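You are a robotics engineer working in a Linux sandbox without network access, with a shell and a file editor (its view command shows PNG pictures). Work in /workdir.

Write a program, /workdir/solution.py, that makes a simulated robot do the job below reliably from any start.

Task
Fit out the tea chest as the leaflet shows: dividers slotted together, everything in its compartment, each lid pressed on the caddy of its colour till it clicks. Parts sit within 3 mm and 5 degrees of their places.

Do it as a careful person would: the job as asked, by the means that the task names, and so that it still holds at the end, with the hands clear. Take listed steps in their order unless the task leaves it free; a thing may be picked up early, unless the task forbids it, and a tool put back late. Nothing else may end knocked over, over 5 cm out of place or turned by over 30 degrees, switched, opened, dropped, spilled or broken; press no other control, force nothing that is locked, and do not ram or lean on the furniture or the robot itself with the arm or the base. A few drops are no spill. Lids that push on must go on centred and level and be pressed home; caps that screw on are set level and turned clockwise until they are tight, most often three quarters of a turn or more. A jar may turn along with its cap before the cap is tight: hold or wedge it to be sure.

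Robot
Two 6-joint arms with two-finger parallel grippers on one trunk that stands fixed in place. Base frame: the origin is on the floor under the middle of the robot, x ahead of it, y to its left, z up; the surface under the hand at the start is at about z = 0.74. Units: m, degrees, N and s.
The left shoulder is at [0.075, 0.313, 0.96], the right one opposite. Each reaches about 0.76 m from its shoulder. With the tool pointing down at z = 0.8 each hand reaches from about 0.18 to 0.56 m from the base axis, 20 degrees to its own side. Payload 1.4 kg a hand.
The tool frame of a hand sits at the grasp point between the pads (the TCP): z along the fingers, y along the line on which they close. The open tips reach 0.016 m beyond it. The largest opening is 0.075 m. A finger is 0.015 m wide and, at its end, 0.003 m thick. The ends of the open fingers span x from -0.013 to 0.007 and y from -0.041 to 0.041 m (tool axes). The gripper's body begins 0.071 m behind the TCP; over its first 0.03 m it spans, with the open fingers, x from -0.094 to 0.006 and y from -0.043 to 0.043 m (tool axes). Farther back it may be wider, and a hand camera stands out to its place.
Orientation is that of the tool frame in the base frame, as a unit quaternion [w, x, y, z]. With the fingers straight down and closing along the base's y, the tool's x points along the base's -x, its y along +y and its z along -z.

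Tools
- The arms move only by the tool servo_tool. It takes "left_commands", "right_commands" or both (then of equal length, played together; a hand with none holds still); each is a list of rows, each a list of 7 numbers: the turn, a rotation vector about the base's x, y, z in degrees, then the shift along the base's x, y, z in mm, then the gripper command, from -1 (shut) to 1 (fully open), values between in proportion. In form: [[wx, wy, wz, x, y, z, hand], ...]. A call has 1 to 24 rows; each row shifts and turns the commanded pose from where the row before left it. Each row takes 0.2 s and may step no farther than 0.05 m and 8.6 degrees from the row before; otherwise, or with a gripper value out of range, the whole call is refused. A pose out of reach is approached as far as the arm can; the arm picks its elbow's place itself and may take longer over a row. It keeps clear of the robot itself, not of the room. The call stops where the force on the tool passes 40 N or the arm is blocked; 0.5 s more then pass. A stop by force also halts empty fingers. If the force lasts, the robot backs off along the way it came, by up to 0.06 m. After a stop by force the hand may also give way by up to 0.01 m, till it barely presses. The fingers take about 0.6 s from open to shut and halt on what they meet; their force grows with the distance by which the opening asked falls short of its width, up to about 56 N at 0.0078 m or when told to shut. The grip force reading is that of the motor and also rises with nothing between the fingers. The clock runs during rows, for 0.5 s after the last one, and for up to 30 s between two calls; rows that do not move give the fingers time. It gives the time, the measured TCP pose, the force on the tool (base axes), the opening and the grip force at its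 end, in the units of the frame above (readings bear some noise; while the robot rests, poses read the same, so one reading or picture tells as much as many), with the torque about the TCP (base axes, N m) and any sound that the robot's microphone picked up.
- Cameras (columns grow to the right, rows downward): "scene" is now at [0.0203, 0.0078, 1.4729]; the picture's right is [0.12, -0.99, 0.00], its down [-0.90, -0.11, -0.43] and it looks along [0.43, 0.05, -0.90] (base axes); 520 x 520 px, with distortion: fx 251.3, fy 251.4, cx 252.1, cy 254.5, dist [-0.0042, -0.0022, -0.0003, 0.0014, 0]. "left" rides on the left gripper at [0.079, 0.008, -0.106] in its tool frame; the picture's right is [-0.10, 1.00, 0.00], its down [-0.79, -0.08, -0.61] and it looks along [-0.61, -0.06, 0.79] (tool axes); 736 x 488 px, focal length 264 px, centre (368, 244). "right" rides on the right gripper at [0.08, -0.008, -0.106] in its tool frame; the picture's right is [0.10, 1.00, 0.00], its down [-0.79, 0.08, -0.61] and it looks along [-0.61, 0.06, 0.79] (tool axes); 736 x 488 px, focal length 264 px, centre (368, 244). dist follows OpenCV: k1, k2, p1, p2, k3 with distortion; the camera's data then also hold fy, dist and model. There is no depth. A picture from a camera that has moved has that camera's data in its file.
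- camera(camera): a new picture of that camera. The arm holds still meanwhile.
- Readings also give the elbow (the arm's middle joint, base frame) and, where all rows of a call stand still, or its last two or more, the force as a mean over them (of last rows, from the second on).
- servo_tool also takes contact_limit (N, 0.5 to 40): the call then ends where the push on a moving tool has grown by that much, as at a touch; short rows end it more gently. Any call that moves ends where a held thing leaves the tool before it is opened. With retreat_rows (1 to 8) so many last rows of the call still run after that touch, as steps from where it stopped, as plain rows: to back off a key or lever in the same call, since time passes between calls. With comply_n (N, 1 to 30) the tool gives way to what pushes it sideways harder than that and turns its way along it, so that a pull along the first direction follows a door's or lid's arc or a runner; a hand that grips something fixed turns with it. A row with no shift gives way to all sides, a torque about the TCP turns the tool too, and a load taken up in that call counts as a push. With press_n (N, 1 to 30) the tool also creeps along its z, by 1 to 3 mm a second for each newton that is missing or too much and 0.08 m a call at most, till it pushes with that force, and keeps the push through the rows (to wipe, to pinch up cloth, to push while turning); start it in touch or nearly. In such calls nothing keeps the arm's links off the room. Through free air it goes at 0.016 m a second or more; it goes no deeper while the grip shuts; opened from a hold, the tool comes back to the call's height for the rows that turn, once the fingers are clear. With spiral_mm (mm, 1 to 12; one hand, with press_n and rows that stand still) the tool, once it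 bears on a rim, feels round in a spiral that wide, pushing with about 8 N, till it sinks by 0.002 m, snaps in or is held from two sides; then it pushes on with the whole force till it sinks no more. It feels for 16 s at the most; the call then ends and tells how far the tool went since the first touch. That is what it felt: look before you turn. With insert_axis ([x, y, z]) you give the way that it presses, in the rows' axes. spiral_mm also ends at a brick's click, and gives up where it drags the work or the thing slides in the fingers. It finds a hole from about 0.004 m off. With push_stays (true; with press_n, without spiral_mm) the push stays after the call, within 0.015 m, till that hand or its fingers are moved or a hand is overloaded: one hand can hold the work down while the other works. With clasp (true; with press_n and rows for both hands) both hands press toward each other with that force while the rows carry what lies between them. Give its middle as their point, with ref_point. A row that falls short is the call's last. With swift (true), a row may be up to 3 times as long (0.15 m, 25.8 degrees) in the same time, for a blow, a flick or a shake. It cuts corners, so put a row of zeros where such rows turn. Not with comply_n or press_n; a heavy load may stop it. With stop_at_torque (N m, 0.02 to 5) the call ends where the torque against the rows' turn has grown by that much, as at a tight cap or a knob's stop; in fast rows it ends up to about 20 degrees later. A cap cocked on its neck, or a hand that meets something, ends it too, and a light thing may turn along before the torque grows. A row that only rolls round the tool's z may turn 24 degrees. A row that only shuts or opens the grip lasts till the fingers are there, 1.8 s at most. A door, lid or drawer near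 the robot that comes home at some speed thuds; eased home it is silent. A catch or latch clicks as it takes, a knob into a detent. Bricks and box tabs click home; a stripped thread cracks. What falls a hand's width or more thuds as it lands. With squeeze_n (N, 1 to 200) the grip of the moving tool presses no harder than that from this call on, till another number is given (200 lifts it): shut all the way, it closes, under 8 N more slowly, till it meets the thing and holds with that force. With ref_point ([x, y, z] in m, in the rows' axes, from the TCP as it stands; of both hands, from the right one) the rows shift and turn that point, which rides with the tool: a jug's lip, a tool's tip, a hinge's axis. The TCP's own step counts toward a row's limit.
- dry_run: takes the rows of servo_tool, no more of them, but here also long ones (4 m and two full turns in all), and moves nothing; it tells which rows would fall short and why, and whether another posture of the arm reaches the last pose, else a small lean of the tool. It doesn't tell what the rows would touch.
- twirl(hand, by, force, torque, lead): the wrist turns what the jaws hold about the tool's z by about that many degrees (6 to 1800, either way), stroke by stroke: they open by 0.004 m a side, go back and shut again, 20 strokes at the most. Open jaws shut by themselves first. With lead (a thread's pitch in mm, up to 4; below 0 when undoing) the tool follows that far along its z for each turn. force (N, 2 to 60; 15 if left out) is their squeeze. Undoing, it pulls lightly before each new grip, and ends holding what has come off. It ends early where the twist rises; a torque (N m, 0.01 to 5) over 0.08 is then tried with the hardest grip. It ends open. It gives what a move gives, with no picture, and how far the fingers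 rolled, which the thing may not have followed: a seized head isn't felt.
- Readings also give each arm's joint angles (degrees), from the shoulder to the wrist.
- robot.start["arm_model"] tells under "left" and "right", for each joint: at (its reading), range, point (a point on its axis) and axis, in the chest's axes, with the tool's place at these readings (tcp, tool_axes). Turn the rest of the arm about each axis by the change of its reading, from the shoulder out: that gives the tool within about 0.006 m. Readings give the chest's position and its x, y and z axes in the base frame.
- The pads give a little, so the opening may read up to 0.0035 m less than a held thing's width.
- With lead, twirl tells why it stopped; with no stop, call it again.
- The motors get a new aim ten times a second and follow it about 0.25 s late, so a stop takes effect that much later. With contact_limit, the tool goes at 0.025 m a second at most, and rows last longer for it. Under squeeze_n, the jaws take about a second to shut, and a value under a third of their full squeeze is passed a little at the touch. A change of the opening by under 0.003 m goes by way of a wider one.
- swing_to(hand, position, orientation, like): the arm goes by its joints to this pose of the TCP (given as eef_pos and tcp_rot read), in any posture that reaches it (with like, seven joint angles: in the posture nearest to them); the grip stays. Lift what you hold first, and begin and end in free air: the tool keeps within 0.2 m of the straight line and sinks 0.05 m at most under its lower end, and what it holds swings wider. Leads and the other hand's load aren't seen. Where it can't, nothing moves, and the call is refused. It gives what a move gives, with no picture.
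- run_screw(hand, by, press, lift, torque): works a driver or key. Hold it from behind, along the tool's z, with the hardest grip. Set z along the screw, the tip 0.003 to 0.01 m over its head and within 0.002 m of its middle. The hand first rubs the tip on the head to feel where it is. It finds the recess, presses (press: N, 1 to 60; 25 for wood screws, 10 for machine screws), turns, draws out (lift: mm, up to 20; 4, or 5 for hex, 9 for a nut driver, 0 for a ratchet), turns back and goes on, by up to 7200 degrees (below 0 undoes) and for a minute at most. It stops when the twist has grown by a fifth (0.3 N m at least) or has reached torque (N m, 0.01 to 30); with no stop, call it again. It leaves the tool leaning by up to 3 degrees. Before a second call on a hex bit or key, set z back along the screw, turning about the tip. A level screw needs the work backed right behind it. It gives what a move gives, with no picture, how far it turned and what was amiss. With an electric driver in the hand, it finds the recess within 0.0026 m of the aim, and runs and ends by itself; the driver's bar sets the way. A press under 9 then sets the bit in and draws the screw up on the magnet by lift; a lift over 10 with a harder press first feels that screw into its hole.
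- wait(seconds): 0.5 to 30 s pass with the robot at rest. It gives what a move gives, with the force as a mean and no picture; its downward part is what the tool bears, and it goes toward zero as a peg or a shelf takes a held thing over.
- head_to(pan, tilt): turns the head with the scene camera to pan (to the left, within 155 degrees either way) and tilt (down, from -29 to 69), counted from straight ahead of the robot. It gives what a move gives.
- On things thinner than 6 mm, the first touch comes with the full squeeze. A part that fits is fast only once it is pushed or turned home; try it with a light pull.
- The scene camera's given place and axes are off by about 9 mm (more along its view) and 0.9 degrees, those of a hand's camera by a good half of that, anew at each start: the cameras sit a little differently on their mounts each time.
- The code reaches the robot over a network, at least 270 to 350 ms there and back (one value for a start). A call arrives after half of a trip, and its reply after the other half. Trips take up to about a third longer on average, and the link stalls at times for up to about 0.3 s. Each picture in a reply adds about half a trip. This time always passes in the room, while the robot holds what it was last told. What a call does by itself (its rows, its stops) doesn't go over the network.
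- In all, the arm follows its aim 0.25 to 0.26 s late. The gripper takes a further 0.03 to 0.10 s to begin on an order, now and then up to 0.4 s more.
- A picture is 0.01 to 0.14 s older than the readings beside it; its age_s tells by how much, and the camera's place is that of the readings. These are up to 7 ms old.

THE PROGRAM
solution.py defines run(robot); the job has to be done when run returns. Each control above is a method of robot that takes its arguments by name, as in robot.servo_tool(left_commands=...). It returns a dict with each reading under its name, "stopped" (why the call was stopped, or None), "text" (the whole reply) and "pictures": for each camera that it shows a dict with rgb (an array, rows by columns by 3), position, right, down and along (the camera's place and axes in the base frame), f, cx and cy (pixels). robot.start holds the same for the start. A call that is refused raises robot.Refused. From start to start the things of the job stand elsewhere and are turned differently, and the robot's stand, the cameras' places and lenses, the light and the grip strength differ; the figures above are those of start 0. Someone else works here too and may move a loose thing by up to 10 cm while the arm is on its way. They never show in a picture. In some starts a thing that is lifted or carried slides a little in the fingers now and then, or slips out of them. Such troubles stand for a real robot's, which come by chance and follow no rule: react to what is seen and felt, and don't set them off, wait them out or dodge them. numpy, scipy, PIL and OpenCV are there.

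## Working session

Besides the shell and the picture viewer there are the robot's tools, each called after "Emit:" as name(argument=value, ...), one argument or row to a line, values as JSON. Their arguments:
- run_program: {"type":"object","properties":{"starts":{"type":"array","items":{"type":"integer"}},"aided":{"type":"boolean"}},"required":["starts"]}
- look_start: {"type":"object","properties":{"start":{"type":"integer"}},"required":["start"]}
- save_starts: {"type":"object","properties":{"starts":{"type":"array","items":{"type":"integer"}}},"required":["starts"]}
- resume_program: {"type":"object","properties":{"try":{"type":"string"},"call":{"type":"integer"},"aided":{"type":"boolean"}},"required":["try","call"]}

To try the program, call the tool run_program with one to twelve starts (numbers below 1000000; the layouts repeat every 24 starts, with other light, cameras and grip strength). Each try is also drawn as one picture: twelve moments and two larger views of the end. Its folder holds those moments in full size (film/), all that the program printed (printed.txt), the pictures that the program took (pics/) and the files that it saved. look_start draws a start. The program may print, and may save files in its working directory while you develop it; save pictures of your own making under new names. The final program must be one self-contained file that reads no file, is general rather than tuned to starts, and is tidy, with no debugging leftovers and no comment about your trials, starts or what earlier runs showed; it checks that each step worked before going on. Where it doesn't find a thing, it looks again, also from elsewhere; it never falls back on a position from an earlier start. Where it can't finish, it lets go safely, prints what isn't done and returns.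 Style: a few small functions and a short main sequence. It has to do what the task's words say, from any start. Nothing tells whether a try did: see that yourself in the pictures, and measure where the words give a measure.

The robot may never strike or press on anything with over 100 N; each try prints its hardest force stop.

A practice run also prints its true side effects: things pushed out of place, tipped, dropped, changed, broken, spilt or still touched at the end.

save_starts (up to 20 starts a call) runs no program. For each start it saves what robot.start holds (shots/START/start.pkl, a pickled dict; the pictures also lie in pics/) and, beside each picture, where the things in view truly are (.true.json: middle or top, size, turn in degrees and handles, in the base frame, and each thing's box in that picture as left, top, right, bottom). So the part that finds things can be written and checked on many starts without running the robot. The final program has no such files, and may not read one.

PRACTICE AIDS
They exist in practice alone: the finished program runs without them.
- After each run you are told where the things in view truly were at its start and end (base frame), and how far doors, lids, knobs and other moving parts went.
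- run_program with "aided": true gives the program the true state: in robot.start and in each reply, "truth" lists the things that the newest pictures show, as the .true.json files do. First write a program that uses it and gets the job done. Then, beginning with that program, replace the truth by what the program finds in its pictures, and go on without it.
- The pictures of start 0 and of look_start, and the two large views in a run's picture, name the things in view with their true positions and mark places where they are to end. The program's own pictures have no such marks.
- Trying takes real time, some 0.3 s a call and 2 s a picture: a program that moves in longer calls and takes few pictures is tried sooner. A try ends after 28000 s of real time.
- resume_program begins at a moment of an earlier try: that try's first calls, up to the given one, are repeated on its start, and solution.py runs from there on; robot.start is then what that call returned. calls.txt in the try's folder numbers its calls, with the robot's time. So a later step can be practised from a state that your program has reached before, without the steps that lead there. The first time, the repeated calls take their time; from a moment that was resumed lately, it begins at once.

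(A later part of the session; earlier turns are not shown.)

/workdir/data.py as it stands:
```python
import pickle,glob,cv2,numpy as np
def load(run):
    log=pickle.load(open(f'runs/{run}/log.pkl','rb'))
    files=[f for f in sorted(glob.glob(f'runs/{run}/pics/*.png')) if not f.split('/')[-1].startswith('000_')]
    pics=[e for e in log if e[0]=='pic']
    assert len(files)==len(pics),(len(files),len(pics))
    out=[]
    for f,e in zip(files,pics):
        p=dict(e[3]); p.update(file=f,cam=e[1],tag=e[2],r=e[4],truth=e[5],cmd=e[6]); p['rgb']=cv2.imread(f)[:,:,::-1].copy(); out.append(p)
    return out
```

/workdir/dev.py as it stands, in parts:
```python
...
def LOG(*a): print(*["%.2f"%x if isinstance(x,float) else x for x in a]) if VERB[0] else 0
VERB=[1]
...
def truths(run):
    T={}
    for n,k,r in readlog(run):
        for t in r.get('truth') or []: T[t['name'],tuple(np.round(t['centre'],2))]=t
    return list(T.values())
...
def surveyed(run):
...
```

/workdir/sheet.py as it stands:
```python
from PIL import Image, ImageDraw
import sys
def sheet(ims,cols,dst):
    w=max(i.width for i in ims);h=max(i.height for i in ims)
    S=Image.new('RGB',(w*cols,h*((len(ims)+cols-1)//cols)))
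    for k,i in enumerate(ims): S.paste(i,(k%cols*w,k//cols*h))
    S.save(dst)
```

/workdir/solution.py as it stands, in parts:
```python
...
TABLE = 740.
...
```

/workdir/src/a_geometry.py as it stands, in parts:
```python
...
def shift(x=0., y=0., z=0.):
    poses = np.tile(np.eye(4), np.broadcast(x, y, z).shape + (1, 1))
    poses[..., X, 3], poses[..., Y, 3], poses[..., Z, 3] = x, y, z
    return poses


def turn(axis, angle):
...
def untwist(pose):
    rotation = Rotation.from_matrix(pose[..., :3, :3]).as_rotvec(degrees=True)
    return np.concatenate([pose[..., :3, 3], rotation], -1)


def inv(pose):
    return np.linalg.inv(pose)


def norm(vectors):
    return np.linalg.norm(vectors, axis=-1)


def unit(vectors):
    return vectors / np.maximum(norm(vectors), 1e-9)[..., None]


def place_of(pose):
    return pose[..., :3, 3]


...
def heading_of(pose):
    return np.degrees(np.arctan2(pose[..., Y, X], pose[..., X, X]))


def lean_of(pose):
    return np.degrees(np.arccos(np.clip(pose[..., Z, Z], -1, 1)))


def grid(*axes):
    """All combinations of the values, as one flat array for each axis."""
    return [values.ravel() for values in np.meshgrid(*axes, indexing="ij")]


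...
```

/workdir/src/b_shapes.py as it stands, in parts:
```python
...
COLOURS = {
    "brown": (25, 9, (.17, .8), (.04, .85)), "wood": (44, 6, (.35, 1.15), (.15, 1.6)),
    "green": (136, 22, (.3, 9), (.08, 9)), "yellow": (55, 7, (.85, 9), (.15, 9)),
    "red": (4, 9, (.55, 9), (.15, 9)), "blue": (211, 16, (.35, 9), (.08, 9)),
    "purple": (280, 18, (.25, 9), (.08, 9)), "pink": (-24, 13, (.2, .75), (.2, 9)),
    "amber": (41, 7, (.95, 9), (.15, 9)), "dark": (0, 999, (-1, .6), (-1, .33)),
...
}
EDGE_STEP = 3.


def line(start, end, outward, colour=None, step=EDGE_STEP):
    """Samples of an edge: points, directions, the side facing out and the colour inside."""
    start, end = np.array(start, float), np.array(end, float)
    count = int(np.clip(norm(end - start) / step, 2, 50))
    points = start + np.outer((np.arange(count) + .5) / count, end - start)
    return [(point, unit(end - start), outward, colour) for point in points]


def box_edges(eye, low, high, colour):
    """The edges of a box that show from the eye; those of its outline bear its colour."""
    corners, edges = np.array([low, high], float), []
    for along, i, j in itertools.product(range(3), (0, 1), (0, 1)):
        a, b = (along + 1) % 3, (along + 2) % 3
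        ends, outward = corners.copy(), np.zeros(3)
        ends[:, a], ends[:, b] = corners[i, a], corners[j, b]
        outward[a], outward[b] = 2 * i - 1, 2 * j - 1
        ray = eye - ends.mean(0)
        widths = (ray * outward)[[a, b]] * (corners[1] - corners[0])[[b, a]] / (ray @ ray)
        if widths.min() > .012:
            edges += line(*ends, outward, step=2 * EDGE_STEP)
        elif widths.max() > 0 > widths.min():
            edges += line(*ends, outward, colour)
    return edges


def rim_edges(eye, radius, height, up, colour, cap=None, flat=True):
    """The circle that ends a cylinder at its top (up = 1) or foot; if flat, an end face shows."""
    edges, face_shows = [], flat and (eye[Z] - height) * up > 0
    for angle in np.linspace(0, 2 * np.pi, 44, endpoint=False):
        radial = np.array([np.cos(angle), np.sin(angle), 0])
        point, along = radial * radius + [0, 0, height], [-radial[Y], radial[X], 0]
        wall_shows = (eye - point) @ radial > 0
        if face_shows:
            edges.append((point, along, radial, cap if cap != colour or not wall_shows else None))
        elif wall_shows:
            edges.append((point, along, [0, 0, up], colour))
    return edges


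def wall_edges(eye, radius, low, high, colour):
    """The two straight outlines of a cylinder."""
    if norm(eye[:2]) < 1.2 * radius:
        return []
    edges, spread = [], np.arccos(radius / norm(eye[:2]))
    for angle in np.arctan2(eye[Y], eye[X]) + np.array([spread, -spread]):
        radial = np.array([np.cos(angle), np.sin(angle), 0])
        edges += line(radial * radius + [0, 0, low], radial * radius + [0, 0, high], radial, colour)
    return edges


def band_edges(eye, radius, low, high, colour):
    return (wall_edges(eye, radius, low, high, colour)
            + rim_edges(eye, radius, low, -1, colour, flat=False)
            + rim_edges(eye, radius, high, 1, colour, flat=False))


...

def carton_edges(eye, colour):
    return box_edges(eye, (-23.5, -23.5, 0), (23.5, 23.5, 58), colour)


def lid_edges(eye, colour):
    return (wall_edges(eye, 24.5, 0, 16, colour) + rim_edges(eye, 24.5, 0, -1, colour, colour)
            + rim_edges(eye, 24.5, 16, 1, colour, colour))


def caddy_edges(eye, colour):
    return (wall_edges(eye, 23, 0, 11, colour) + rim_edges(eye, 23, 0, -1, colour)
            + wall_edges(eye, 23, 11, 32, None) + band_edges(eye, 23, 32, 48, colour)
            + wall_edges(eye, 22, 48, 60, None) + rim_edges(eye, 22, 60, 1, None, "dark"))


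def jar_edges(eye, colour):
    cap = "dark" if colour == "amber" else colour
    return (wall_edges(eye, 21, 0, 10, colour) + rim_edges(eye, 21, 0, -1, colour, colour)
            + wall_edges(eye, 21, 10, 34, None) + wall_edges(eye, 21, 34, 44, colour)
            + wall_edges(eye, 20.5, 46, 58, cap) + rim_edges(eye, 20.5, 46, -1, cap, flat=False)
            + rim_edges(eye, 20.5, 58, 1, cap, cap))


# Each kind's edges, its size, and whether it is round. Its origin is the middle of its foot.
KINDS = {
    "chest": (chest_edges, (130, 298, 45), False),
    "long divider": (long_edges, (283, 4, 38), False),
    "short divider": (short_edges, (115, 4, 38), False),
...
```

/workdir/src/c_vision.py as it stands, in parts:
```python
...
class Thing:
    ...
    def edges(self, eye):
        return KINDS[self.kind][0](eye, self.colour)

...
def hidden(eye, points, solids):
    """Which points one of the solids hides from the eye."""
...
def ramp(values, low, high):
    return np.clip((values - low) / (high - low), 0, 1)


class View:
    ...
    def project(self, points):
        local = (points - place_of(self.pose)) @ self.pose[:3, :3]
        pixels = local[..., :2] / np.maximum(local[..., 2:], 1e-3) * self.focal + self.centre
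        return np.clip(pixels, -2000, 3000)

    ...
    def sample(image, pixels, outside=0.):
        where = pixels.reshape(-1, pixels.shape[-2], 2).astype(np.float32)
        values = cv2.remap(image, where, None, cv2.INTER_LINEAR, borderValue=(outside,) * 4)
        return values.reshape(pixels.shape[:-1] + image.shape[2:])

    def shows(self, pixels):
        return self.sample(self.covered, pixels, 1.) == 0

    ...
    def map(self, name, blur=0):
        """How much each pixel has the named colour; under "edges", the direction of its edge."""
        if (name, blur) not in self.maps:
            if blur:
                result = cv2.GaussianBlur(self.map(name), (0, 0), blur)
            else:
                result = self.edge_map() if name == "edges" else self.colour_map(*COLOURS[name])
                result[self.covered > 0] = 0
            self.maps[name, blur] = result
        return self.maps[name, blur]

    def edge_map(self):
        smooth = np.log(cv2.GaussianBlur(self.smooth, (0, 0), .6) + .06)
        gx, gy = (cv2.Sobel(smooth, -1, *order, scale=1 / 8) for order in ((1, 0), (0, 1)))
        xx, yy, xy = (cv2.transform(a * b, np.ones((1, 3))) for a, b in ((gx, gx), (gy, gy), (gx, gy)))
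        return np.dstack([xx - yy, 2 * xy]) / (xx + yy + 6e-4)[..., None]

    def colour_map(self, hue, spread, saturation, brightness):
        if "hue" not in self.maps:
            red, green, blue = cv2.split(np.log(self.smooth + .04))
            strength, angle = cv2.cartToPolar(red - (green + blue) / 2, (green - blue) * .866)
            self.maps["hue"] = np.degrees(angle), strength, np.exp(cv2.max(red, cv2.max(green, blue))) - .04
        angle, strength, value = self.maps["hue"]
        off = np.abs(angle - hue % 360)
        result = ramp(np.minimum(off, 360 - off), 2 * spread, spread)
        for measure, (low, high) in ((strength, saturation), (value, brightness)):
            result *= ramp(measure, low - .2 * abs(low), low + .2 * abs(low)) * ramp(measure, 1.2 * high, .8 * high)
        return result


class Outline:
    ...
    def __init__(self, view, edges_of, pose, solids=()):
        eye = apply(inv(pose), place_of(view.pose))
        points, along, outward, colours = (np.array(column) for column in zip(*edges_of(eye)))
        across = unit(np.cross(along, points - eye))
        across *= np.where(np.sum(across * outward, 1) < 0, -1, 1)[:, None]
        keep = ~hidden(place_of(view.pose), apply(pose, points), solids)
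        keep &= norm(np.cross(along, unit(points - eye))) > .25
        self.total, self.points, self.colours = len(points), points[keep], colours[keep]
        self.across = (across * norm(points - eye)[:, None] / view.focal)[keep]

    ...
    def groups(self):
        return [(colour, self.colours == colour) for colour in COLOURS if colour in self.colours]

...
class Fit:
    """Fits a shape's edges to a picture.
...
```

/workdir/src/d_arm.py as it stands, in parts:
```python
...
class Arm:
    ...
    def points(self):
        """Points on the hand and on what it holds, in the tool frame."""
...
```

```bash
cd /workdir; python3 - <<'E'
s=open('src/b_shapes.py').read()
a=s.index("def carton_edges"); b=s.index("# Each kind's edges")
s=s[:a]+'''def carton_edges(eye, colour):
    return box_edges(eye, (-23.3, -23.3, 0), (23.3, 23.3, 57.8), colour)


def lid_edges(eye, colour):
    return (wall_edges(eye, 24.5, 0, 15, colour) + rim_edges(eye, 24.5, 0, -1, colour, colour)
            + rim_edges(eye, 24.1, 15.7, 1, colour, colour))


def caddy_edges(eye, colour):
    return (rim_edges(eye, 23, 0, -1, colour) + wall_edges(eye, 23, 1, 9, colour)
            + rim_edges(eye, 23, 10, 1, colour, flat=False) + wall_edges(eye, 23, 11, 32, None)
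            + band_edges(eye, 23, 32.5, 47.5, colour) + wall_edges(eye, 21.45, 50, 58, None)
            + rim_edges(eye, 19.3, 59.3, 1, None, "dark"))


def jar_edges(eye, colour):
    cap = "dark" if colour == "amber" else colour
    label = (rim_edges(eye, 21, 11, 1, colour, flat=False)
             + rim_edges(eye, 21, 31, -1, colour, flat=False)) if colour == "amber" else []
    return (rim_edges(eye, 21, .5, -1, colour, colour) + wall_edges(eye, 21, 1, 10, colour) + label
            + wall_edges(eye, 21, 11, 31, None) + wall_edges(eye, 21, 32, 41, colour)
            + rim_edges(eye, 20.3, 47, -1, cap, flat=False) + wall_edges(eye, 20.3, 48, 57, cap)
            + rim_edges(eye, 20.1, 57.5, 1, cap, cap))


'''+s[b:]
# faster samples: arrays instead of tuples
a=s.index("def line("); b=s.index("def box_edges")
s=s[:a]+'''def samples(points, along, outward, colour):
    """Edge samples as rows: point, direction, the side facing out, and the colour inside."""
    rows = np.empty((len(points), 10))
    rows[:, :3], rows[:, 3:6], rows[:, 6:9] = points, along, outward
    rows[:, 9] = list(COLOURS).index(colour) if colour else -1
    return [rows]


def line(start, end, outward, colour=None, step=EDGE_STEP):
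    span = np.subtract(end, start)
    count = int(np.clip(norm(span) / step, 2, 50))
    return samples(start + np.outer((np.arange(count) + .5) / count, span), unit(span), outward, colour)


'''+s[b:]
a=s.index("    edges, face_shows = [], flat"); b=s.index("def wall_edges")
s=s[:a]+'''    points, along = CIRCLE * radius + [0, 0, height], np.cross([0, 0, 1], CIRCLE)
    near = np.sum((eye - points) * CIRCLE, 1) > 0
    if not flat or (eye[Z] - height) * up <= 0:
        return samples(points[near], along[near], (0, 0, up), colour)
    return (samples(points[near], along[near], CIRCLE[near], None if cap == colour else cap)
            + samples(points[~near], along[~near], CIRCLE[~near], cap))


'''+s[b:]
s=s.replace("EDGE_STEP = 3.\n","EDGE_STEP = 3.\nCIRCLE = turn(Z, np.arange(0, 360, 8))[:, :3, X]\n")
open('src/b_shapes.py','w').write(s)
s=open('src/c_vision.py').read()
s=s.replace("        points, along, outward, colours = (np.array(column) for column in zip(*edges_of(eye)))\n","        points, along, outward, colours = np.split(np.vstack(edges_of(eye)), [3, 6, 9], 1)\n")
s=s.replace("points[keep], colours[keep]","points[keep], colours[keep, 0]")
s=s.replace("return [(colour, self.colours == colour) for colour in COLOURS if colour in self.colours]","return [(name, self.colours == k) for k, name in enumerate(COLOURS) if k in self.colours]")
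s=s.replace("""                result = self.edge_map() if name == "edges" else self.colour_map(*COLOURS[name])
""","""                result = self.colour_map(*COLOURS[name]) if name in COLOURS else getattr(self, name)()
""").replace("def edge_map(self):",'def edges(self):\n        """The direction of each pixel\'s edge, as the cosine and sine of twice its angle."""')
s=s.replace('''"""How much each pixel has the named colour; under "edges", the direction of its edge."""''','''"""How much each pixel has the named colour, or else the picture's edges or curls."""''')
s=s.replace("    def colour_map(",'''    def curls(self):
        """Where white things have edges that run in many directions."""
        busy = cv2.GaussianBlur(norm(self.map("edges")), (0, 0), 6) - norm(self.map("edges", 6))
        return 3 * busy * self.map("white", 6) ** 2

    def colour_map(''')
open('src/c_vision.py','w').write(s)
E
cat > src/f_detect.py <<'E'


# ---------------------------------------------------------------- finding things

def solids_of(things, but=()):
    return [solid for thing in things if thing.pose is not None and thing not in but
            for solid in thing.solids()]


def distances(points, solids):
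    """How far each point is from the nearest of the solids; below zero inside."""
    nearest = np.full(points.shape[:-1], 1e3)
    for middle, half, is_round in solids:
        local = abs((points - place_of(middle)) @ middle[:3, :3])
        if is_round:
            local, half = np.stack([norm(local[..., :2]), local[..., Z]], -1), half[1:]
        gap = local - half
        nearest = np.minimum(nearest, norm(np.maximum(gap, 0)) + np.minimum(gap.max(-1), 0))
    return nearest


def clearness(view, points):
    """How good a look the view has at each point."""
    rays = place_of(view.pose) - points
    return (view.shows(view.project(points)) * ramp(norm(rays), 750, 200) ** 2
            * ramp(unit(rays)[..., Z], .2, .6))


def likely_spots(views, thing, region):
    """The spots in the region where the views agree best on the thing's colour."""
    spots = np.stack(grid(*(np.arange(low, high, 5) for low, high in region),
                          [TABLE + 4 + thing.size[Z] * .55]), -1)
    votes, weights = 0, .15
    for view in views:
        for chunk in [spots]:
            weight = clearness(view, chunk)
            image = view.map("curls" if thing.colour == "white" else thing.colour, 3)
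            votes, weights = votes + weight * view.sample(image, view.project(chunk)), weights + weight
    votes = votes / weights
    while votes.max() > .05:
        best = spots[np.argmax(votes)]
        yield best, votes.max()
        votes[norm(spots - best) < 35] = 0


def rests(thing, toppled):
    """The attitudes in which a thing may rest, each with the height of its middle."""
    width, depth, height = thing.size
    if not toppled:
        headings = [0] if thing.round else np.arange(0, 90 if width == depth else 180, 30)
        return [(turn(Z, heading), height / 2) for heading in headings]
    lying = [(turn(Z, heading) @ turn(X, 90), depth / 2) for heading in np.arange(0, 360, 30)]
    return lying + [(turn(X, 180), height / 2)] * thing.round


def fit_thing(view, thing, pose, slack, lean, solids, heading=None, height=4):
    """Fits a thing that may have shifted by the slack and leant by the angle from the pose."""
    pivot = shift(*place_of(thing.middle(pose))) @ turn(Z, heading_of(pose))
    spread = (*np.broadcast_to(slack, 2), height, lean, lean, heading or lean)
    return Fit(view, thing.edges, pose, pivot, spread, solids)


def examine(views, thing, spot, toppled, solids):
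    """The pose near a spot that fits the thing best, and how well the clearest views agree."""
    probes = spot + np.array([(0, 0, 0), (30, 0, 0), (-30, 0, 0), (0, 30, 0), (0, -30, 0), (0, 0, 30)])
    merits = [np.mean(clearness(view, probes) * ~hidden(place_of(view.pose), probes, solids)) for view in views]
    views = [views[k] for k in np.argsort(merits)[::-1][:3] if merits[k] > .04]
    slack = (14 + max(thing.size[X] - 50, 0) / 4, 14)
    starts = [shift(*spot[:2], TABLE + 4 + height) @ attitude @ shift(z=-thing.size[Z] / 2)
              for attitude, height in rests(thing, toppled)]
    lean = 1 if "divider" in thing.kind else 6
    best = None, 0
    for view in views[:2]:
        fits = [fit_thing(view, thing, start, slack, lean, solids, 12) for start in starts]
        for fit in sorted(fits, key=lambda fit: -fit.quality)[:2]:
            if fit.quality < .3:
                continue
            checks = [fit] + [fit_thing(other, thing, fit.pose, 3, min(lean, 4), solids, height=3)
                              for other in views if other is not view]
            quality = np.average([check.quality for check in checks] + [0],
                                 weights=[check.shown ** 2 for check in checks] + [.05])
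            if quality > best[1]:
                best = max(checks, key=lambda check: check.quality * check.shown).pose, quality
        if best[1] > .65:
            break
    return best


def detect(views, things, wanted, region):
    """Looks in the views for the wanted things; those it finds get their poses."""
    for toppled, least in ((False, .6), (True, .6), (False, .42), (True, .42)):
        for thing in wanted:
            if thing.pose is not None:
                continue
            solids, found = solids_of(things), []
            spots = (spot for spot, _ in likely_spots(views, thing, region) if distances(spot, solids) > 8)
            for spot in itertools.islice(spots, 5):
                pose, quality = examine(views, thing, spot, toppled, solids)
                if quality > least and distances(place_of(thing.middle(pose)), solids) > min(thing.size) / 2:
                    found.append((quality, pose))
                LOG('examine', thing, toppled, spot, quality, '' if pose is None else untwist(thing.middle(pose)))
                if found and quality > .72:
                    break
            if found:
                thing.pose = max(found, key=lambda entry: entry[0])[1]
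E
cat > t1.py <<'E'
from dev import *
import io,contextlib
def parts():
    return [Thing('long divider','wood')]+[Thing('short divider','wood') for _ in range(4)]+[Thing(k,c) for k in('lid','caddy') for c in('green','yellow','red','blue','purple')]+[Thing('carton','pink')]+[Thing('jar',c) for c in('amber','amber','white','white')]
for run in sys.argv[1:]:
    VERB[0]=0; r,arms,chest,views=surveyed(run); T=[th for th in map(thing_of,truths(run)) if th]
    ld=[t for t in T if 'long' in t.kind][0]; G=chest.pose@inv(ld.pose@shift(25.5,-213,-8))
    P=parts(); c=place_of(chest.pose); t=time.time(); VERB[0]=1
    with contextlib.redirect_stdout(open(f'v/{run}.txt','w')): detect(views,P+[chest],P,((c[0]-250,c[0]+330),(c[1]-570,c[1]+570)))
    out=[]
    for p in P:
        if p.pose is None: out.append(f'**{p} missing**'); continue
        m=place_of(inv(G)@p.middle()); C=[(m-place_of(t.middle()),t.tilt) for t in T if str(t)==str(p)]
        if C: d,tl=min(C,key=lambda d:norm(d[0])); out.append('%s%s %s %d/%d'%('**' if norm(d)>9 else '',str(p)[:3]+p.kind[:2],np.round(d).astype(int),lean_of(p.pose),tl))
    print(run,'%.0fs'%(time.time()-t),'; '.join(out))
E
python3 t1.py 008_start25 008_start29 008_start32 > v/o1 2>&1 & python3 t1.py 008_start39 008_start41 008_start43; wait; cat v/o1
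```

```text
Shell command timed out.
Tool interaction exceeded 880.0 seconds.
```

```bash

```

```text
(no output)
```

```bash
pkill -f t1.py; cd /workdir; ls; free -m; wc -l src/*; cat mk.sh; cat t1.py; cat dev.py
```

```text
__pycache__
cams.pkl
crop.py
data.py
dev.py
fit0.py
fit2.pkl
kin.py
lib0.py
m1.py
mk.sh
old
pics
runs
sheet.py
shots
solution.py
src
start0
t1.py
t2.py
t3.py
v
zdev.py
               total        used        free      shared  buff/cache   available
Mem:            3987         258        3835          13          33        3728
Swap:              0           0           0
  148 src/a_geometry.py
  173 src/b_shapes.py
  251 src/c_vision.py
  172 src/d_arm.py
  154 src/e_survey.py
  105 src/f_detect.py
 1003 total
# usage: sh mk.sh [main file]
cat src/[a-y]_*.py ${1:-src/z_main.py} zdev.py > solution.py; python3 -m py_compile solution.py
from dev import *
import io,contextlib
def parts():
    return [Thing('long divider','wood')]+[Thing('short divider','wood') for _ in range(4)]+[Thing(k,c) for k in('lid','caddy') for c in('green','yellow','red','blue','purple')]+[Thing('carton','pink')]+[Thing('jar',c) for c in('amber','amber','white','white')]
for run in sys.argv[1:]:
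    VERB[0]=0; r,arms,chest,views=surveyed(run); T=[th for th in map(thing_of,truths(run)) if th]
    ld=[t for t in T if 'long' in t.kind][0]; G=chest.pose@inv(ld.pose@shift(25.5,-213,-8))
    P=parts(); c=place_of(chest.pose); t=time.time(); VERB[0]=1
    with contextlib.redirect_stdout(open(f'v/{run}.txt','w')): detect(views,P+[chest],P,((c[0]-250,c[0]+330),(c[1]-570,c[1]+570)))
    out=[]
    for p in P:
        if p.pose is None: out.append(f'**{p} missing**'); continue
        m=place_of(inv(G)@p.middle()); C=[(m-place_of(t.middle()),t.tilt) for t in T if str(t)==str(p)]
        if C: d,tl=min(C,key=lambda d:norm(d[0])); out.append('%s%s %s %d/%d'%('**' if norm(d)>9 else '',str(p)[:3]+p.kind[:2],np.round(d).astype(int),lean_of(p.pose),tl))
    print(run,'%.0fs'%(time.time()-t),'; '.join(out))
import glob,pickle,sys,time,json,os
def LOG(*a): print(*["%.2f"%x if isinstance(x,float) else x for x in a]) if VERB[0] else 0
VERB=[1]
exec(''.join(open(f).read() for f in sorted(glob.glob('/workdir/src/[a-y]_*.py'))))
from data import load
from sheet import sheet, Image
np.set_printoptions(precision=2,suppress=True,linewidth=170)
NOM={'left':twist([79,8,-106,-28.46,-31.35,91.75]),'right':twist([80,-8,-106,-30.63,-27.68,81.06])}
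def campose(p):
    T=shift(*np.array(p['position'])*1000); T[:3,:3]=Rotation.from_matrix(np.c_[p['right'],p['down'],p['along']]).as_matrix(); return T
def whiteof(rgb):
    a=rgb[::4,::4].reshape(-1,3).astype(float); l=a.sum(1); return np.median(a[l>np.percentile(l,80)],0)
def draw(view,fits,box=None,sc=1,text=''):
    im=np.clip(255*np.clip(view.linear*.8,0,1)**.75,0,255).astype('u1'); im[view.covered>0]=im[view.covered>0]*.8+[0,0,50]
    if box is None: box=(0,0,im.shape[1],im.shape[0])
    if isinstance(box,int):
        c=np.median(fits[0].debug[0],0).astype(int); c=np.clip(c,box,[im.shape[1]-box,im.shape[0]-box]); box=(c[0]-box,c[1]-box,c[0]+box,c[1]+box)
    im=cv2.resize(im[box[1]:box[3],box[0]:box[2]],None,fx=sc,fy=sc,interpolation=cv2.INTER_CUBIC)
    for f in fits:
        if not hasattr(f,'debug'): continue
        px,n,fo,w,sh,miss=f.debug
        for u,ww,s,m in zip(px,w,sh,miss):
            if s: cv2.circle(im,tuple(np.round(((u+.5-box[:2])*sc-.5)*8).astype(int).tolist()),8 if sc>1 else 5,(0,255,0) if ww>0 and abs(m)<.8 else (255,0,255),-1,cv2.LINE_AA,3)
    cv2.putText(im,text,(3,12),0,.4,(0,255,255))
    return Image.fromarray(im)
def readlog(run):
    out=[]; f=open(f'/workdir/runs/{run}/log.pkl','rb')
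    try:
        while True: out.append(pickle.load(f))
    except Exception: pass
    files=[x for x in sorted(glob.glob(f'/workdir/runs/{run}/pics/*.png'),key=lambda x:int(x.split('/')[-1].split('_')[0])) if not x.split('/')[-1].startswith('000_')]
    k=0
    for e in out:
        if e[0]=='camera' and k<len(files): e[2]['file']=files[k]; k+=1
    return out
class End(BaseException): pass
class Replay:
    """gives the recorded replies in order"""
    class Refused(Exception): pass
    def __init__(s,run,stop=None): s.log=readlog(run); s.start=s.log[0][2]; s.i=0; s.stop=stop or len(s.log)-1; s.truth={}
    def __getattr__(s,name):
        def call(**kw):
            if s.i>=s.stop: raise End()
            if name!=s.log[s.i+1][0]:
                if name=='camera':
                    while s.log[s.i+1][0]!='camera': s.i+=1
                else: return s.last
            s.i+=1; n,k,r=s.log[s.i]
            if n=='camera':
                c=k['camera']; r=dict(r); r['pictures']={c:dict(r['pictures'][c],rgb=cv2.imread(r['file'])[:,:,::-1].copy())}
            else: s.last=r
            return r
        return call
def truths(run):
    T={}
    for n,k,r in readlog(run):
        for t in r.get('truth') or []: T[t['name'],tuple(np.round(t['centre'],2))]=t
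    return list(T.values())
def thing_of(t):
    n=t['name']; w=n.split()
    th=Thing('lid',w[0]) if 'lid' in n else Thing('caddy',w[0]) if 'caddy' in n else Thing('jar','amber' if 'honey' in n else 'white') if 'jar' in n else Thing('carton','pink') if 'carton' in n else Thing(n,'wood') if 'divider' in n else None
    if th: th.pose=shift(*np.multiply(t['centre'],1000))@turn(Z,t['yaw'])@shift(z=-th.size[2]/2); th.tilt=t['tilt']
    return th
def surveyed(run):
    r=Replay(run); arms=[Arm(r,'left',1),Arm(r,'right',-1)]
    for a in arms: a.park()
    chest=find_chest(r); views=calibrate(arms,chest)
    while True:
        try: 
            nxt=[e for e in r.log[r.i+1:] if e[0]=='camera' and e[1]['camera']!='scene'][0]
        except IndexError: break
        a=arms[nxt[1]['camera']=='right']; views.append(a.look())
    return r,arms,chest,views
```

```bash
cd /workdir; cat src/a_geometry.py src/b_shapes.py
```

```text
"""Fits out the tea chest: dividers, caddies, lids, then the jars and the carton.

Lengths are in mm, angles in degrees, and a pose is a 4 x 4 matrix in the base frame.
The arms' readings are only roughly true, so each arm is first calibrated against the
chest, and every grasp and placement is then aimed from pictures of the hand cameras.
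"""
import itertools

import cv2
import numpy as np
from scipy.optimize import least_squares
from scipy.spatial.transform import Rotation

cv2.setNumThreads(1)
X, Y, Z = 0, 1, 2


class Setback(Exception):
    """A step did not work out and has to be planned anew."""


# ---------------------------------------------------------------- geometry

def shift(x=0., y=0., z=0.):
    poses = np.tile(np.eye(4), np.broadcast(x, y, z).shape + (1, 1))
    poses[..., X, 3], poses[..., Y, 3], poses[..., Z, 3] = x, y, z
    return poses


def turn(axis, angle):
    angle = np.radians(angle)
    a, b = (axis + 1) % 3, (axis + 2) % 3
    poses = np.tile(np.eye(4), angle.shape + (1, 1))
    poses[..., a, a] = poses[..., b, b] = np.cos(angle)
    poses[..., b, a], poses[..., a, b] = np.sin(angle), -np.sin(angle)
    return poses


def twist(vector):
    """The pose(s) of a shift and a rotation vector, given as six numbers."""
    vector = np.array(vector, float)
    poses = shift(*vector[..., :3].T)
    poses[..., :3, :3] = Rotation.from_rotvec(vector[..., 3:], degrees=True).as_matrix()
    return poses


def untwist(pose):
    rotation = Rotation.from_matrix(pose[..., :3, :3]).as_rotvec(degrees=True)
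    return np.concatenate([pose[..., :3, 3], rotation], -1)


def inv(pose):
    return np.linalg.inv(pose)


def norm(vectors):
    return np.linalg.norm(vectors, axis=-1)


def unit(vectors):
    return vectors / np.maximum(norm(vectors), 1e-9)[..., None]


def place_of(pose):
    return pose[..., :3, 3]


def rotate(pose, vectors):
    return vectors @ np.swapaxes(pose[..., :3, :3], -1, -2)


def apply(pose, points):
    """Points in the frame of one pose, or of each of many, as seen from outside."""
    return rotate(pose, points) + (pose[..., None, :3, 3] if pose.ndim > 2 else pose[:3, 3])


def step_between(a, b):
    """The shift and the rotation vector, in base axes, that lead from pose a to pose b."""
    return np.concatenate([place_of(b) - place_of(a), untwist(b @ inv(a))[..., 3:]], -1)


def stepped(pose, step):
    return shift(*(place_of(pose) + step[:3])) @ twist([0, 0, 0, *step[3:]]) \
        @ shift(*-place_of(pose)) @ pose


def heading_of(pose):
    return np.degrees(np.arctan2(pose[..., Y, X], pose[..., X, X]))


def lean_of(pose):
    return np.degrees(np.arccos(np.clip(pose[..., Z, Z], -1, 1)))


def grid(*axes):
    """All combinations of the values, as one flat array for each axis."""
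    return [values.ravel() for values in np.meshgrid(*axes, indexing="ij")]


def pointing(heading, tilt):
    """The tool's attitude with the fingers tilted from straight down toward a heading."""
    return turn(Z, heading) @ turn(Y, 180. - np.asarray(tilt))


# ---------------------------------------------------------------- kinematics

LOWEST = np.array([-148., -88, 2, -88, 2, -118])
HIGHEST = np.array([173., 118, 175, 88, 178, 118])
UPPER_ARM, FOREARM, WRIST = 264., np.hypot(60, 245), 74.
ELBOW_BEND = np.degrees(np.arctan2(60, 245))
HAND = (44., 0., 166.3)


def shoulder(side):
    return np.array([60., 300. * side, 960.])


def forward(side, joints):
    q = np.moveaxis(joints, -1, 0)
    return (shift(*shoulder(side)) @ turn(Z, -side * q[0]) @ shift(x=20)
            @ turn(Y, q[1]) @ shift(z=UPPER_ARM) @ turn(Y, q[2]) @ shift(-60, 0, 245)
            @ turn(Y, q[3]) @ shift(z=WRIST) @ turn(X, -side * q[4]) @ turn(Y, q[5])
            @ turn(X, 90. * side) @ shift(*HAND))


def inverse(side, tool):
    """Joint angles for the tool pose(s), and by how many mm the arm could stretch farther."""
    wrist = place_of(tool @ inv(shift(*HAND))) - shoulder(side)
    bearing = np.degrees(np.arctan2(wrist[..., Y], wrist[..., X]))
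    m = turn(Z, -bearing) @ tool @ turn(X, -90. * side)
    pitch = np.arctan2(-side * m[..., 0, 1], -side * m[..., 2, 1]) % (2 * np.pi)
    swing = np.arccos(np.clip(m[..., 1, 1], -1, 1))
    roll = np.arctan2(-side * m[..., 1, 0], side * m[..., 1, 2])
    out = norm(wrist[..., :2]) - 20 - WRIST * np.sin(pitch)
    up = wrist[..., Z] - WRIST * np.cos(pitch)
    span = np.hypot(out, up)
    cosine = (span ** 2 - UPPER_ARM ** 2 - FOREARM ** 2) / (2 * UPPER_ARM * FOREARM)
    bend = np.arccos(np.clip(cosine, -1, 1))
    lift = np.arctan2(out, up) - np.arctan2(FOREARM * np.sin(bend),
                                            UPPER_ARM + FOREARM * np.cos(bend))
    elbow = bend + np.radians(ELBOW_BEND)
    rest = np.degrees([lift, elbow, pitch - lift - elbow, swing, roll])
    return np.stack([-side * bearing, *rest], -1), UPPER_ARM + FOREARM - span


def jacobian(side, joints):
    """The tool's shift and turn for one degree of each joint, as columns."""
    return step_between(forward(side, joints), forward(side, joints + .01 * np.eye(6))).T / .01


# ---------------------------------------------------------------- shapes

# Colours as hue, its spread, and the ranges of saturation and of brightness (table = 1).
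COLOURS = {
    "brown": (25, 9, (.17, .8), (.04, .85)), "wood": (44, 6, (.35, 1.15), (.15, 1.6)),
    "green": (136, 22, (.3, 9), (.08, 9)), "yellow": (55, 7, (.85, 9), (.15, 9)),
    "red": (4, 9, (.55, 9), (.15, 9)), "blue": (211, 16, (.35, 9), (.08, 9)),
    "purple": (280, 18, (.25, 9), (.08, 9)), "pink": (-24, 13, (.2, .75), (.2, 9)),
    "amber": (41, 7, (.95, 9), (.15, 9)), "dark": (0, 999, (-1, .6), (-1, .33)),
    "white": (0, 999, (-1, .2), (.4, 9)),
}
EDGE_STEP = 3.
CIRCLE = turn(Z, np.arange(0, 360, 8))[:, :3, X]


def samples(points, along, outward, colour):
    """Edge samples as rows: point, direction, the side facing out, and the colour inside."""
    rows = np.empty((len(points), 10))
    rows[:, :3], rows[:, 3:6], rows[:, 6:9] = points, along, outward
    rows[:, 9] = list(COLOURS).index(colour) if colour else -1
    return [rows]


def line(start, end, outward, colour=None, step=EDGE_STEP):
    span = np.subtract(end, start)
    count = int(np.clip(norm(span) / step, 2, 50))
    return samples(start + np.outer((np.arange(count) + .5) / count, span), unit(span), outward, colour)


def box_edges(eye, low, high, colour):
    """The edges of a box that show from the eye; those of its outline bear its colour."""
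    corners, edges = np.array([low, high], float), []
    for along, i, j in itertools.product(range(3), (0, 1), (0, 1)):
        a, b = (along + 1) % 3, (along + 2) % 3
        ends, outward = corners.copy(), np.zeros(3)
        ends[:, a], ends[:, b] = corners[i, a], corners[j, b]
        outward[a], outward[b] = 2 * i - 1, 2 * j - 1
        ray = eye - ends.mean(0)
        widths = (ray * outward)[[a, b]] * (corners[1] - corners[0])[[b, a]] / (ray @ ray)
        if widths.min() > .012:
            edges += line(*ends, outward, step=2 * EDGE_STEP)
        elif widths.max() > 0 > widths.min():
            edges += line(*ends, outward, colour)
    return edges


def rim_edges(eye, radius, height, up, colour, cap=None, flat=True):
    """The circle that ends a cylinder at its top (up = 1) or foot; if flat, an end face shows."""
    points, along = CIRCLE * radius + [0, 0, height], np.cross([0, 0, 1], CIRCLE)
    near = np.sum((eye - points) * CIRCLE, 1) > 0
    if not flat or (eye[Z] - height) * up <= 0:
        return samples(points[near], along[near], (0, 0, up), colour)
    return (samples(points[near], along[near], CIRCLE[near], None if cap == colour else cap)
            + samples(points[~near], along[~near], CIRCLE[~near], cap))


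def wall_edges(eye, radius, low, high, colour):
    """The two straight outlines of a cylinder."""
    if norm(eye[:2]) < 1.2 * radius:
        return []
    edges, spread = [], np.arccos(radius / norm(eye[:2]))
    for angle in np.arctan2(eye[Y], eye[X]) + np.array([spread, -spread]):
        radial = np.array([np.cos(angle), np.sin(angle), 0])
        edges += line(radial * radius + [0, 0, low], radial * radius + [0, 0, high], radial, colour)
    return edges


def band_edges(eye, radius, low, high, colour):
    return (wall_edges(eye, radius, low, high, colour)
            + rim_edges(eye, radius, low, -1, colour, flat=False)
            + rim_edges(eye, radius, high, 1, colour, flat=False))


def chest_edges(eye, colour):
    edges = box_edges(eye, (-65, -149, 0), (65, 149, 45), colour)
    if -65 - eye[X] > .25 * norm(eye) ** 2 / 200:
        corners = np.array([(-65.5, y, z) for y, z in ((-40, 10.5), (40, 10.5), (40, 34.5), (-40, 34.5))])
        for start, end in zip(corners, np.roll(corners, 1, 0)):
            edges += line(start, end, (start + end) / 2 - corners.mean(0), "wood")
    return edges


def long_edges(eye, colour):
    return box_edges(eye, (-141.5, -2, 0), (141.5, 2, 38), colour)


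def short_edges(eye, colour):
    return box_edges(eye, (-57.5, -2, 0), (57.5, 2, 38), colour)


def carton_edges(eye, colour):
    return box_edges(eye, (-23.3, -23.3, 0), (23.3, 23.3, 57.8), colour)


def lid_edges(eye, colour):
    return (wall_edges(eye, 24.5, 0, 15, colour) + rim_edges(eye, 24.5, 0, -1, colour, colour)
            + rim_edges(eye, 24.1, 15.7, 1, colour, colour))


def caddy_edges(eye, colour):
    return (rim_edges(eye, 23, 0, -1, colour) + wall_edges(eye, 23, 1, 9, colour)
            + rim_edges(eye, 23, 10, 1, colour, flat=False) + wall_edges(eye, 23, 11, 32, None)
            + band_edges(eye, 23, 32.5, 47.5, colour) + wall_edges(eye, 21.45, 50, 58, None)
            + rim_edges(eye, 19.3, 59.3, 1, None, "dark"))


def jar_edges(eye, colour):
    cap = "dark" if colour == "amber" else colour
    label = (rim_edges(eye, 21, 11, 1, colour, flat=False)
             + rim_edges(eye, 21, 31, -1, colour, flat=False)) if colour == "amber" else []
    return (rim_edges(eye, 21, .5, -1, colour, colour) + wall_edges(eye, 21, 1, 10, colour) + label
            + wall_edges(eye, 21, 11, 31, None) + wall_edges(eye, 21, 32, 41, colour)
            + rim_edges(eye, 20.3, 47, -1, cap, flat=False) + wall_edges(eye, 20.3, 48, 57, cap)
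            + rim_edges(eye, 20.1, 57.5, 1, cap, cap))


# Each kind's edges, its size, and whether it is round. Its origin is the middle of its foot.
KINDS = {
    "chest": (chest_edges, (130, 298, 45), False),
    "long divider": (long_edges, (283, 4, 38), False),
    "short divider": (short_edges, (115, 4, 38), False),
    "carton": (carton_edges, (47, 47, 58), False),
    "caddy": (caddy_edges, (46, 46, 60), True),
    "lid": (lid_edges, (49, 49, 16), True),
    "jar": (jar_edges, (42, 42, 58), True),
}

# A finger's cross-sections: place along the tool's z, back edge along x, thickness.
FINGER = np.array([(16, -3, 2.9), (0, -17, 5.7), (-10.6, -28, 7.6), (-36, -53, 18.3),
                   (-46.5, -71, 22.6), (-58, -94, 23.5), (-70, -94, 24)])
FINGER_FRONT = 6.9
FULL_OPENING = 75.


def finger_sections(opening):
    """The corners of both fingers' cross-sections, as [finger, section, corner, xyz]."""
    return np.array([[[(x, side * (opening / 2 + y), z)
                       for x in (FINGER_FRONT, back) for y in (0, thickness)]
                      for z, back, thickness in FINGER] for side in (-1, 1)])


def finger_edges(opening):
    """The fingers' outlines as their own camera sees them."""
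    edges = []
    for side, finger in zip((-1, 1), finger_sections(opening)):
        edges += line(finger[0, 1], finger[2, 1], (0, side, 0), "dark", 2)
        edges += line(finger[2, 1], finger[4, 1], (0, side, 0), "dark")
        edges += line((-14.5, side * opening / 2, 3), (-46, side * (opening / 2 + 2.2), -28),
                      (0, -side, 0), "dark")
    return edges


def hand_points(opening):
    """Points on the fingers, the gripper's body, the wrist and the camera, in the tool frame."""
    sections = finger_sections(opening)
    tips = [sections[:, 0] + share * (sections[:, 1] - sections[:, 0]) for share in (.3, .6)]
    sections = np.concatenate([np.stack(tips, 1), sections, (sections[:, 2:3] + sections[:, 3:4]) / 2], 1)
    middles = (sections[:, :, :2] + sections[:, :, 2:]) / 2
    body = grid((-94, -44, 7), (-44, 0, 44), (-71, -100))
    wrist = grid((-76, -12), (-32, 32), (-150, -200))
    camera = grid((66, 94), (-22, 22), (-98, -128))
    return np.vstack([sections.reshape(-1, 3), middles.reshape(-1, 3), *map(np.transpose, (body, wrist, camera))])


def hand_solids(tool, opening):
    """Boxes that hold a hand, to tell what it hides and where another hand cannot go."""
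    boxes = [((-44, 0, -86), (51, 45, 17)), ((-44, 0, -170), (34, 34, 70)), ((45, 0, -116), (50, 22, 18))]
    for (tip, _, _), (root, back, thickness) in zip(FINGER[:-1], FINGER[1:]):
        boxes += [(((FINGER_FRONT + back) / 2, side * (opening + thickness) / 2, (tip + root) / 2),
                   ((FINGER_FRONT - back) / 2, thickness / 2, (tip - root) / 2)) for side in (-1, 1)]
    return [(tool @ shift(*at), np.array(half), False) for at, half in boxes]
```

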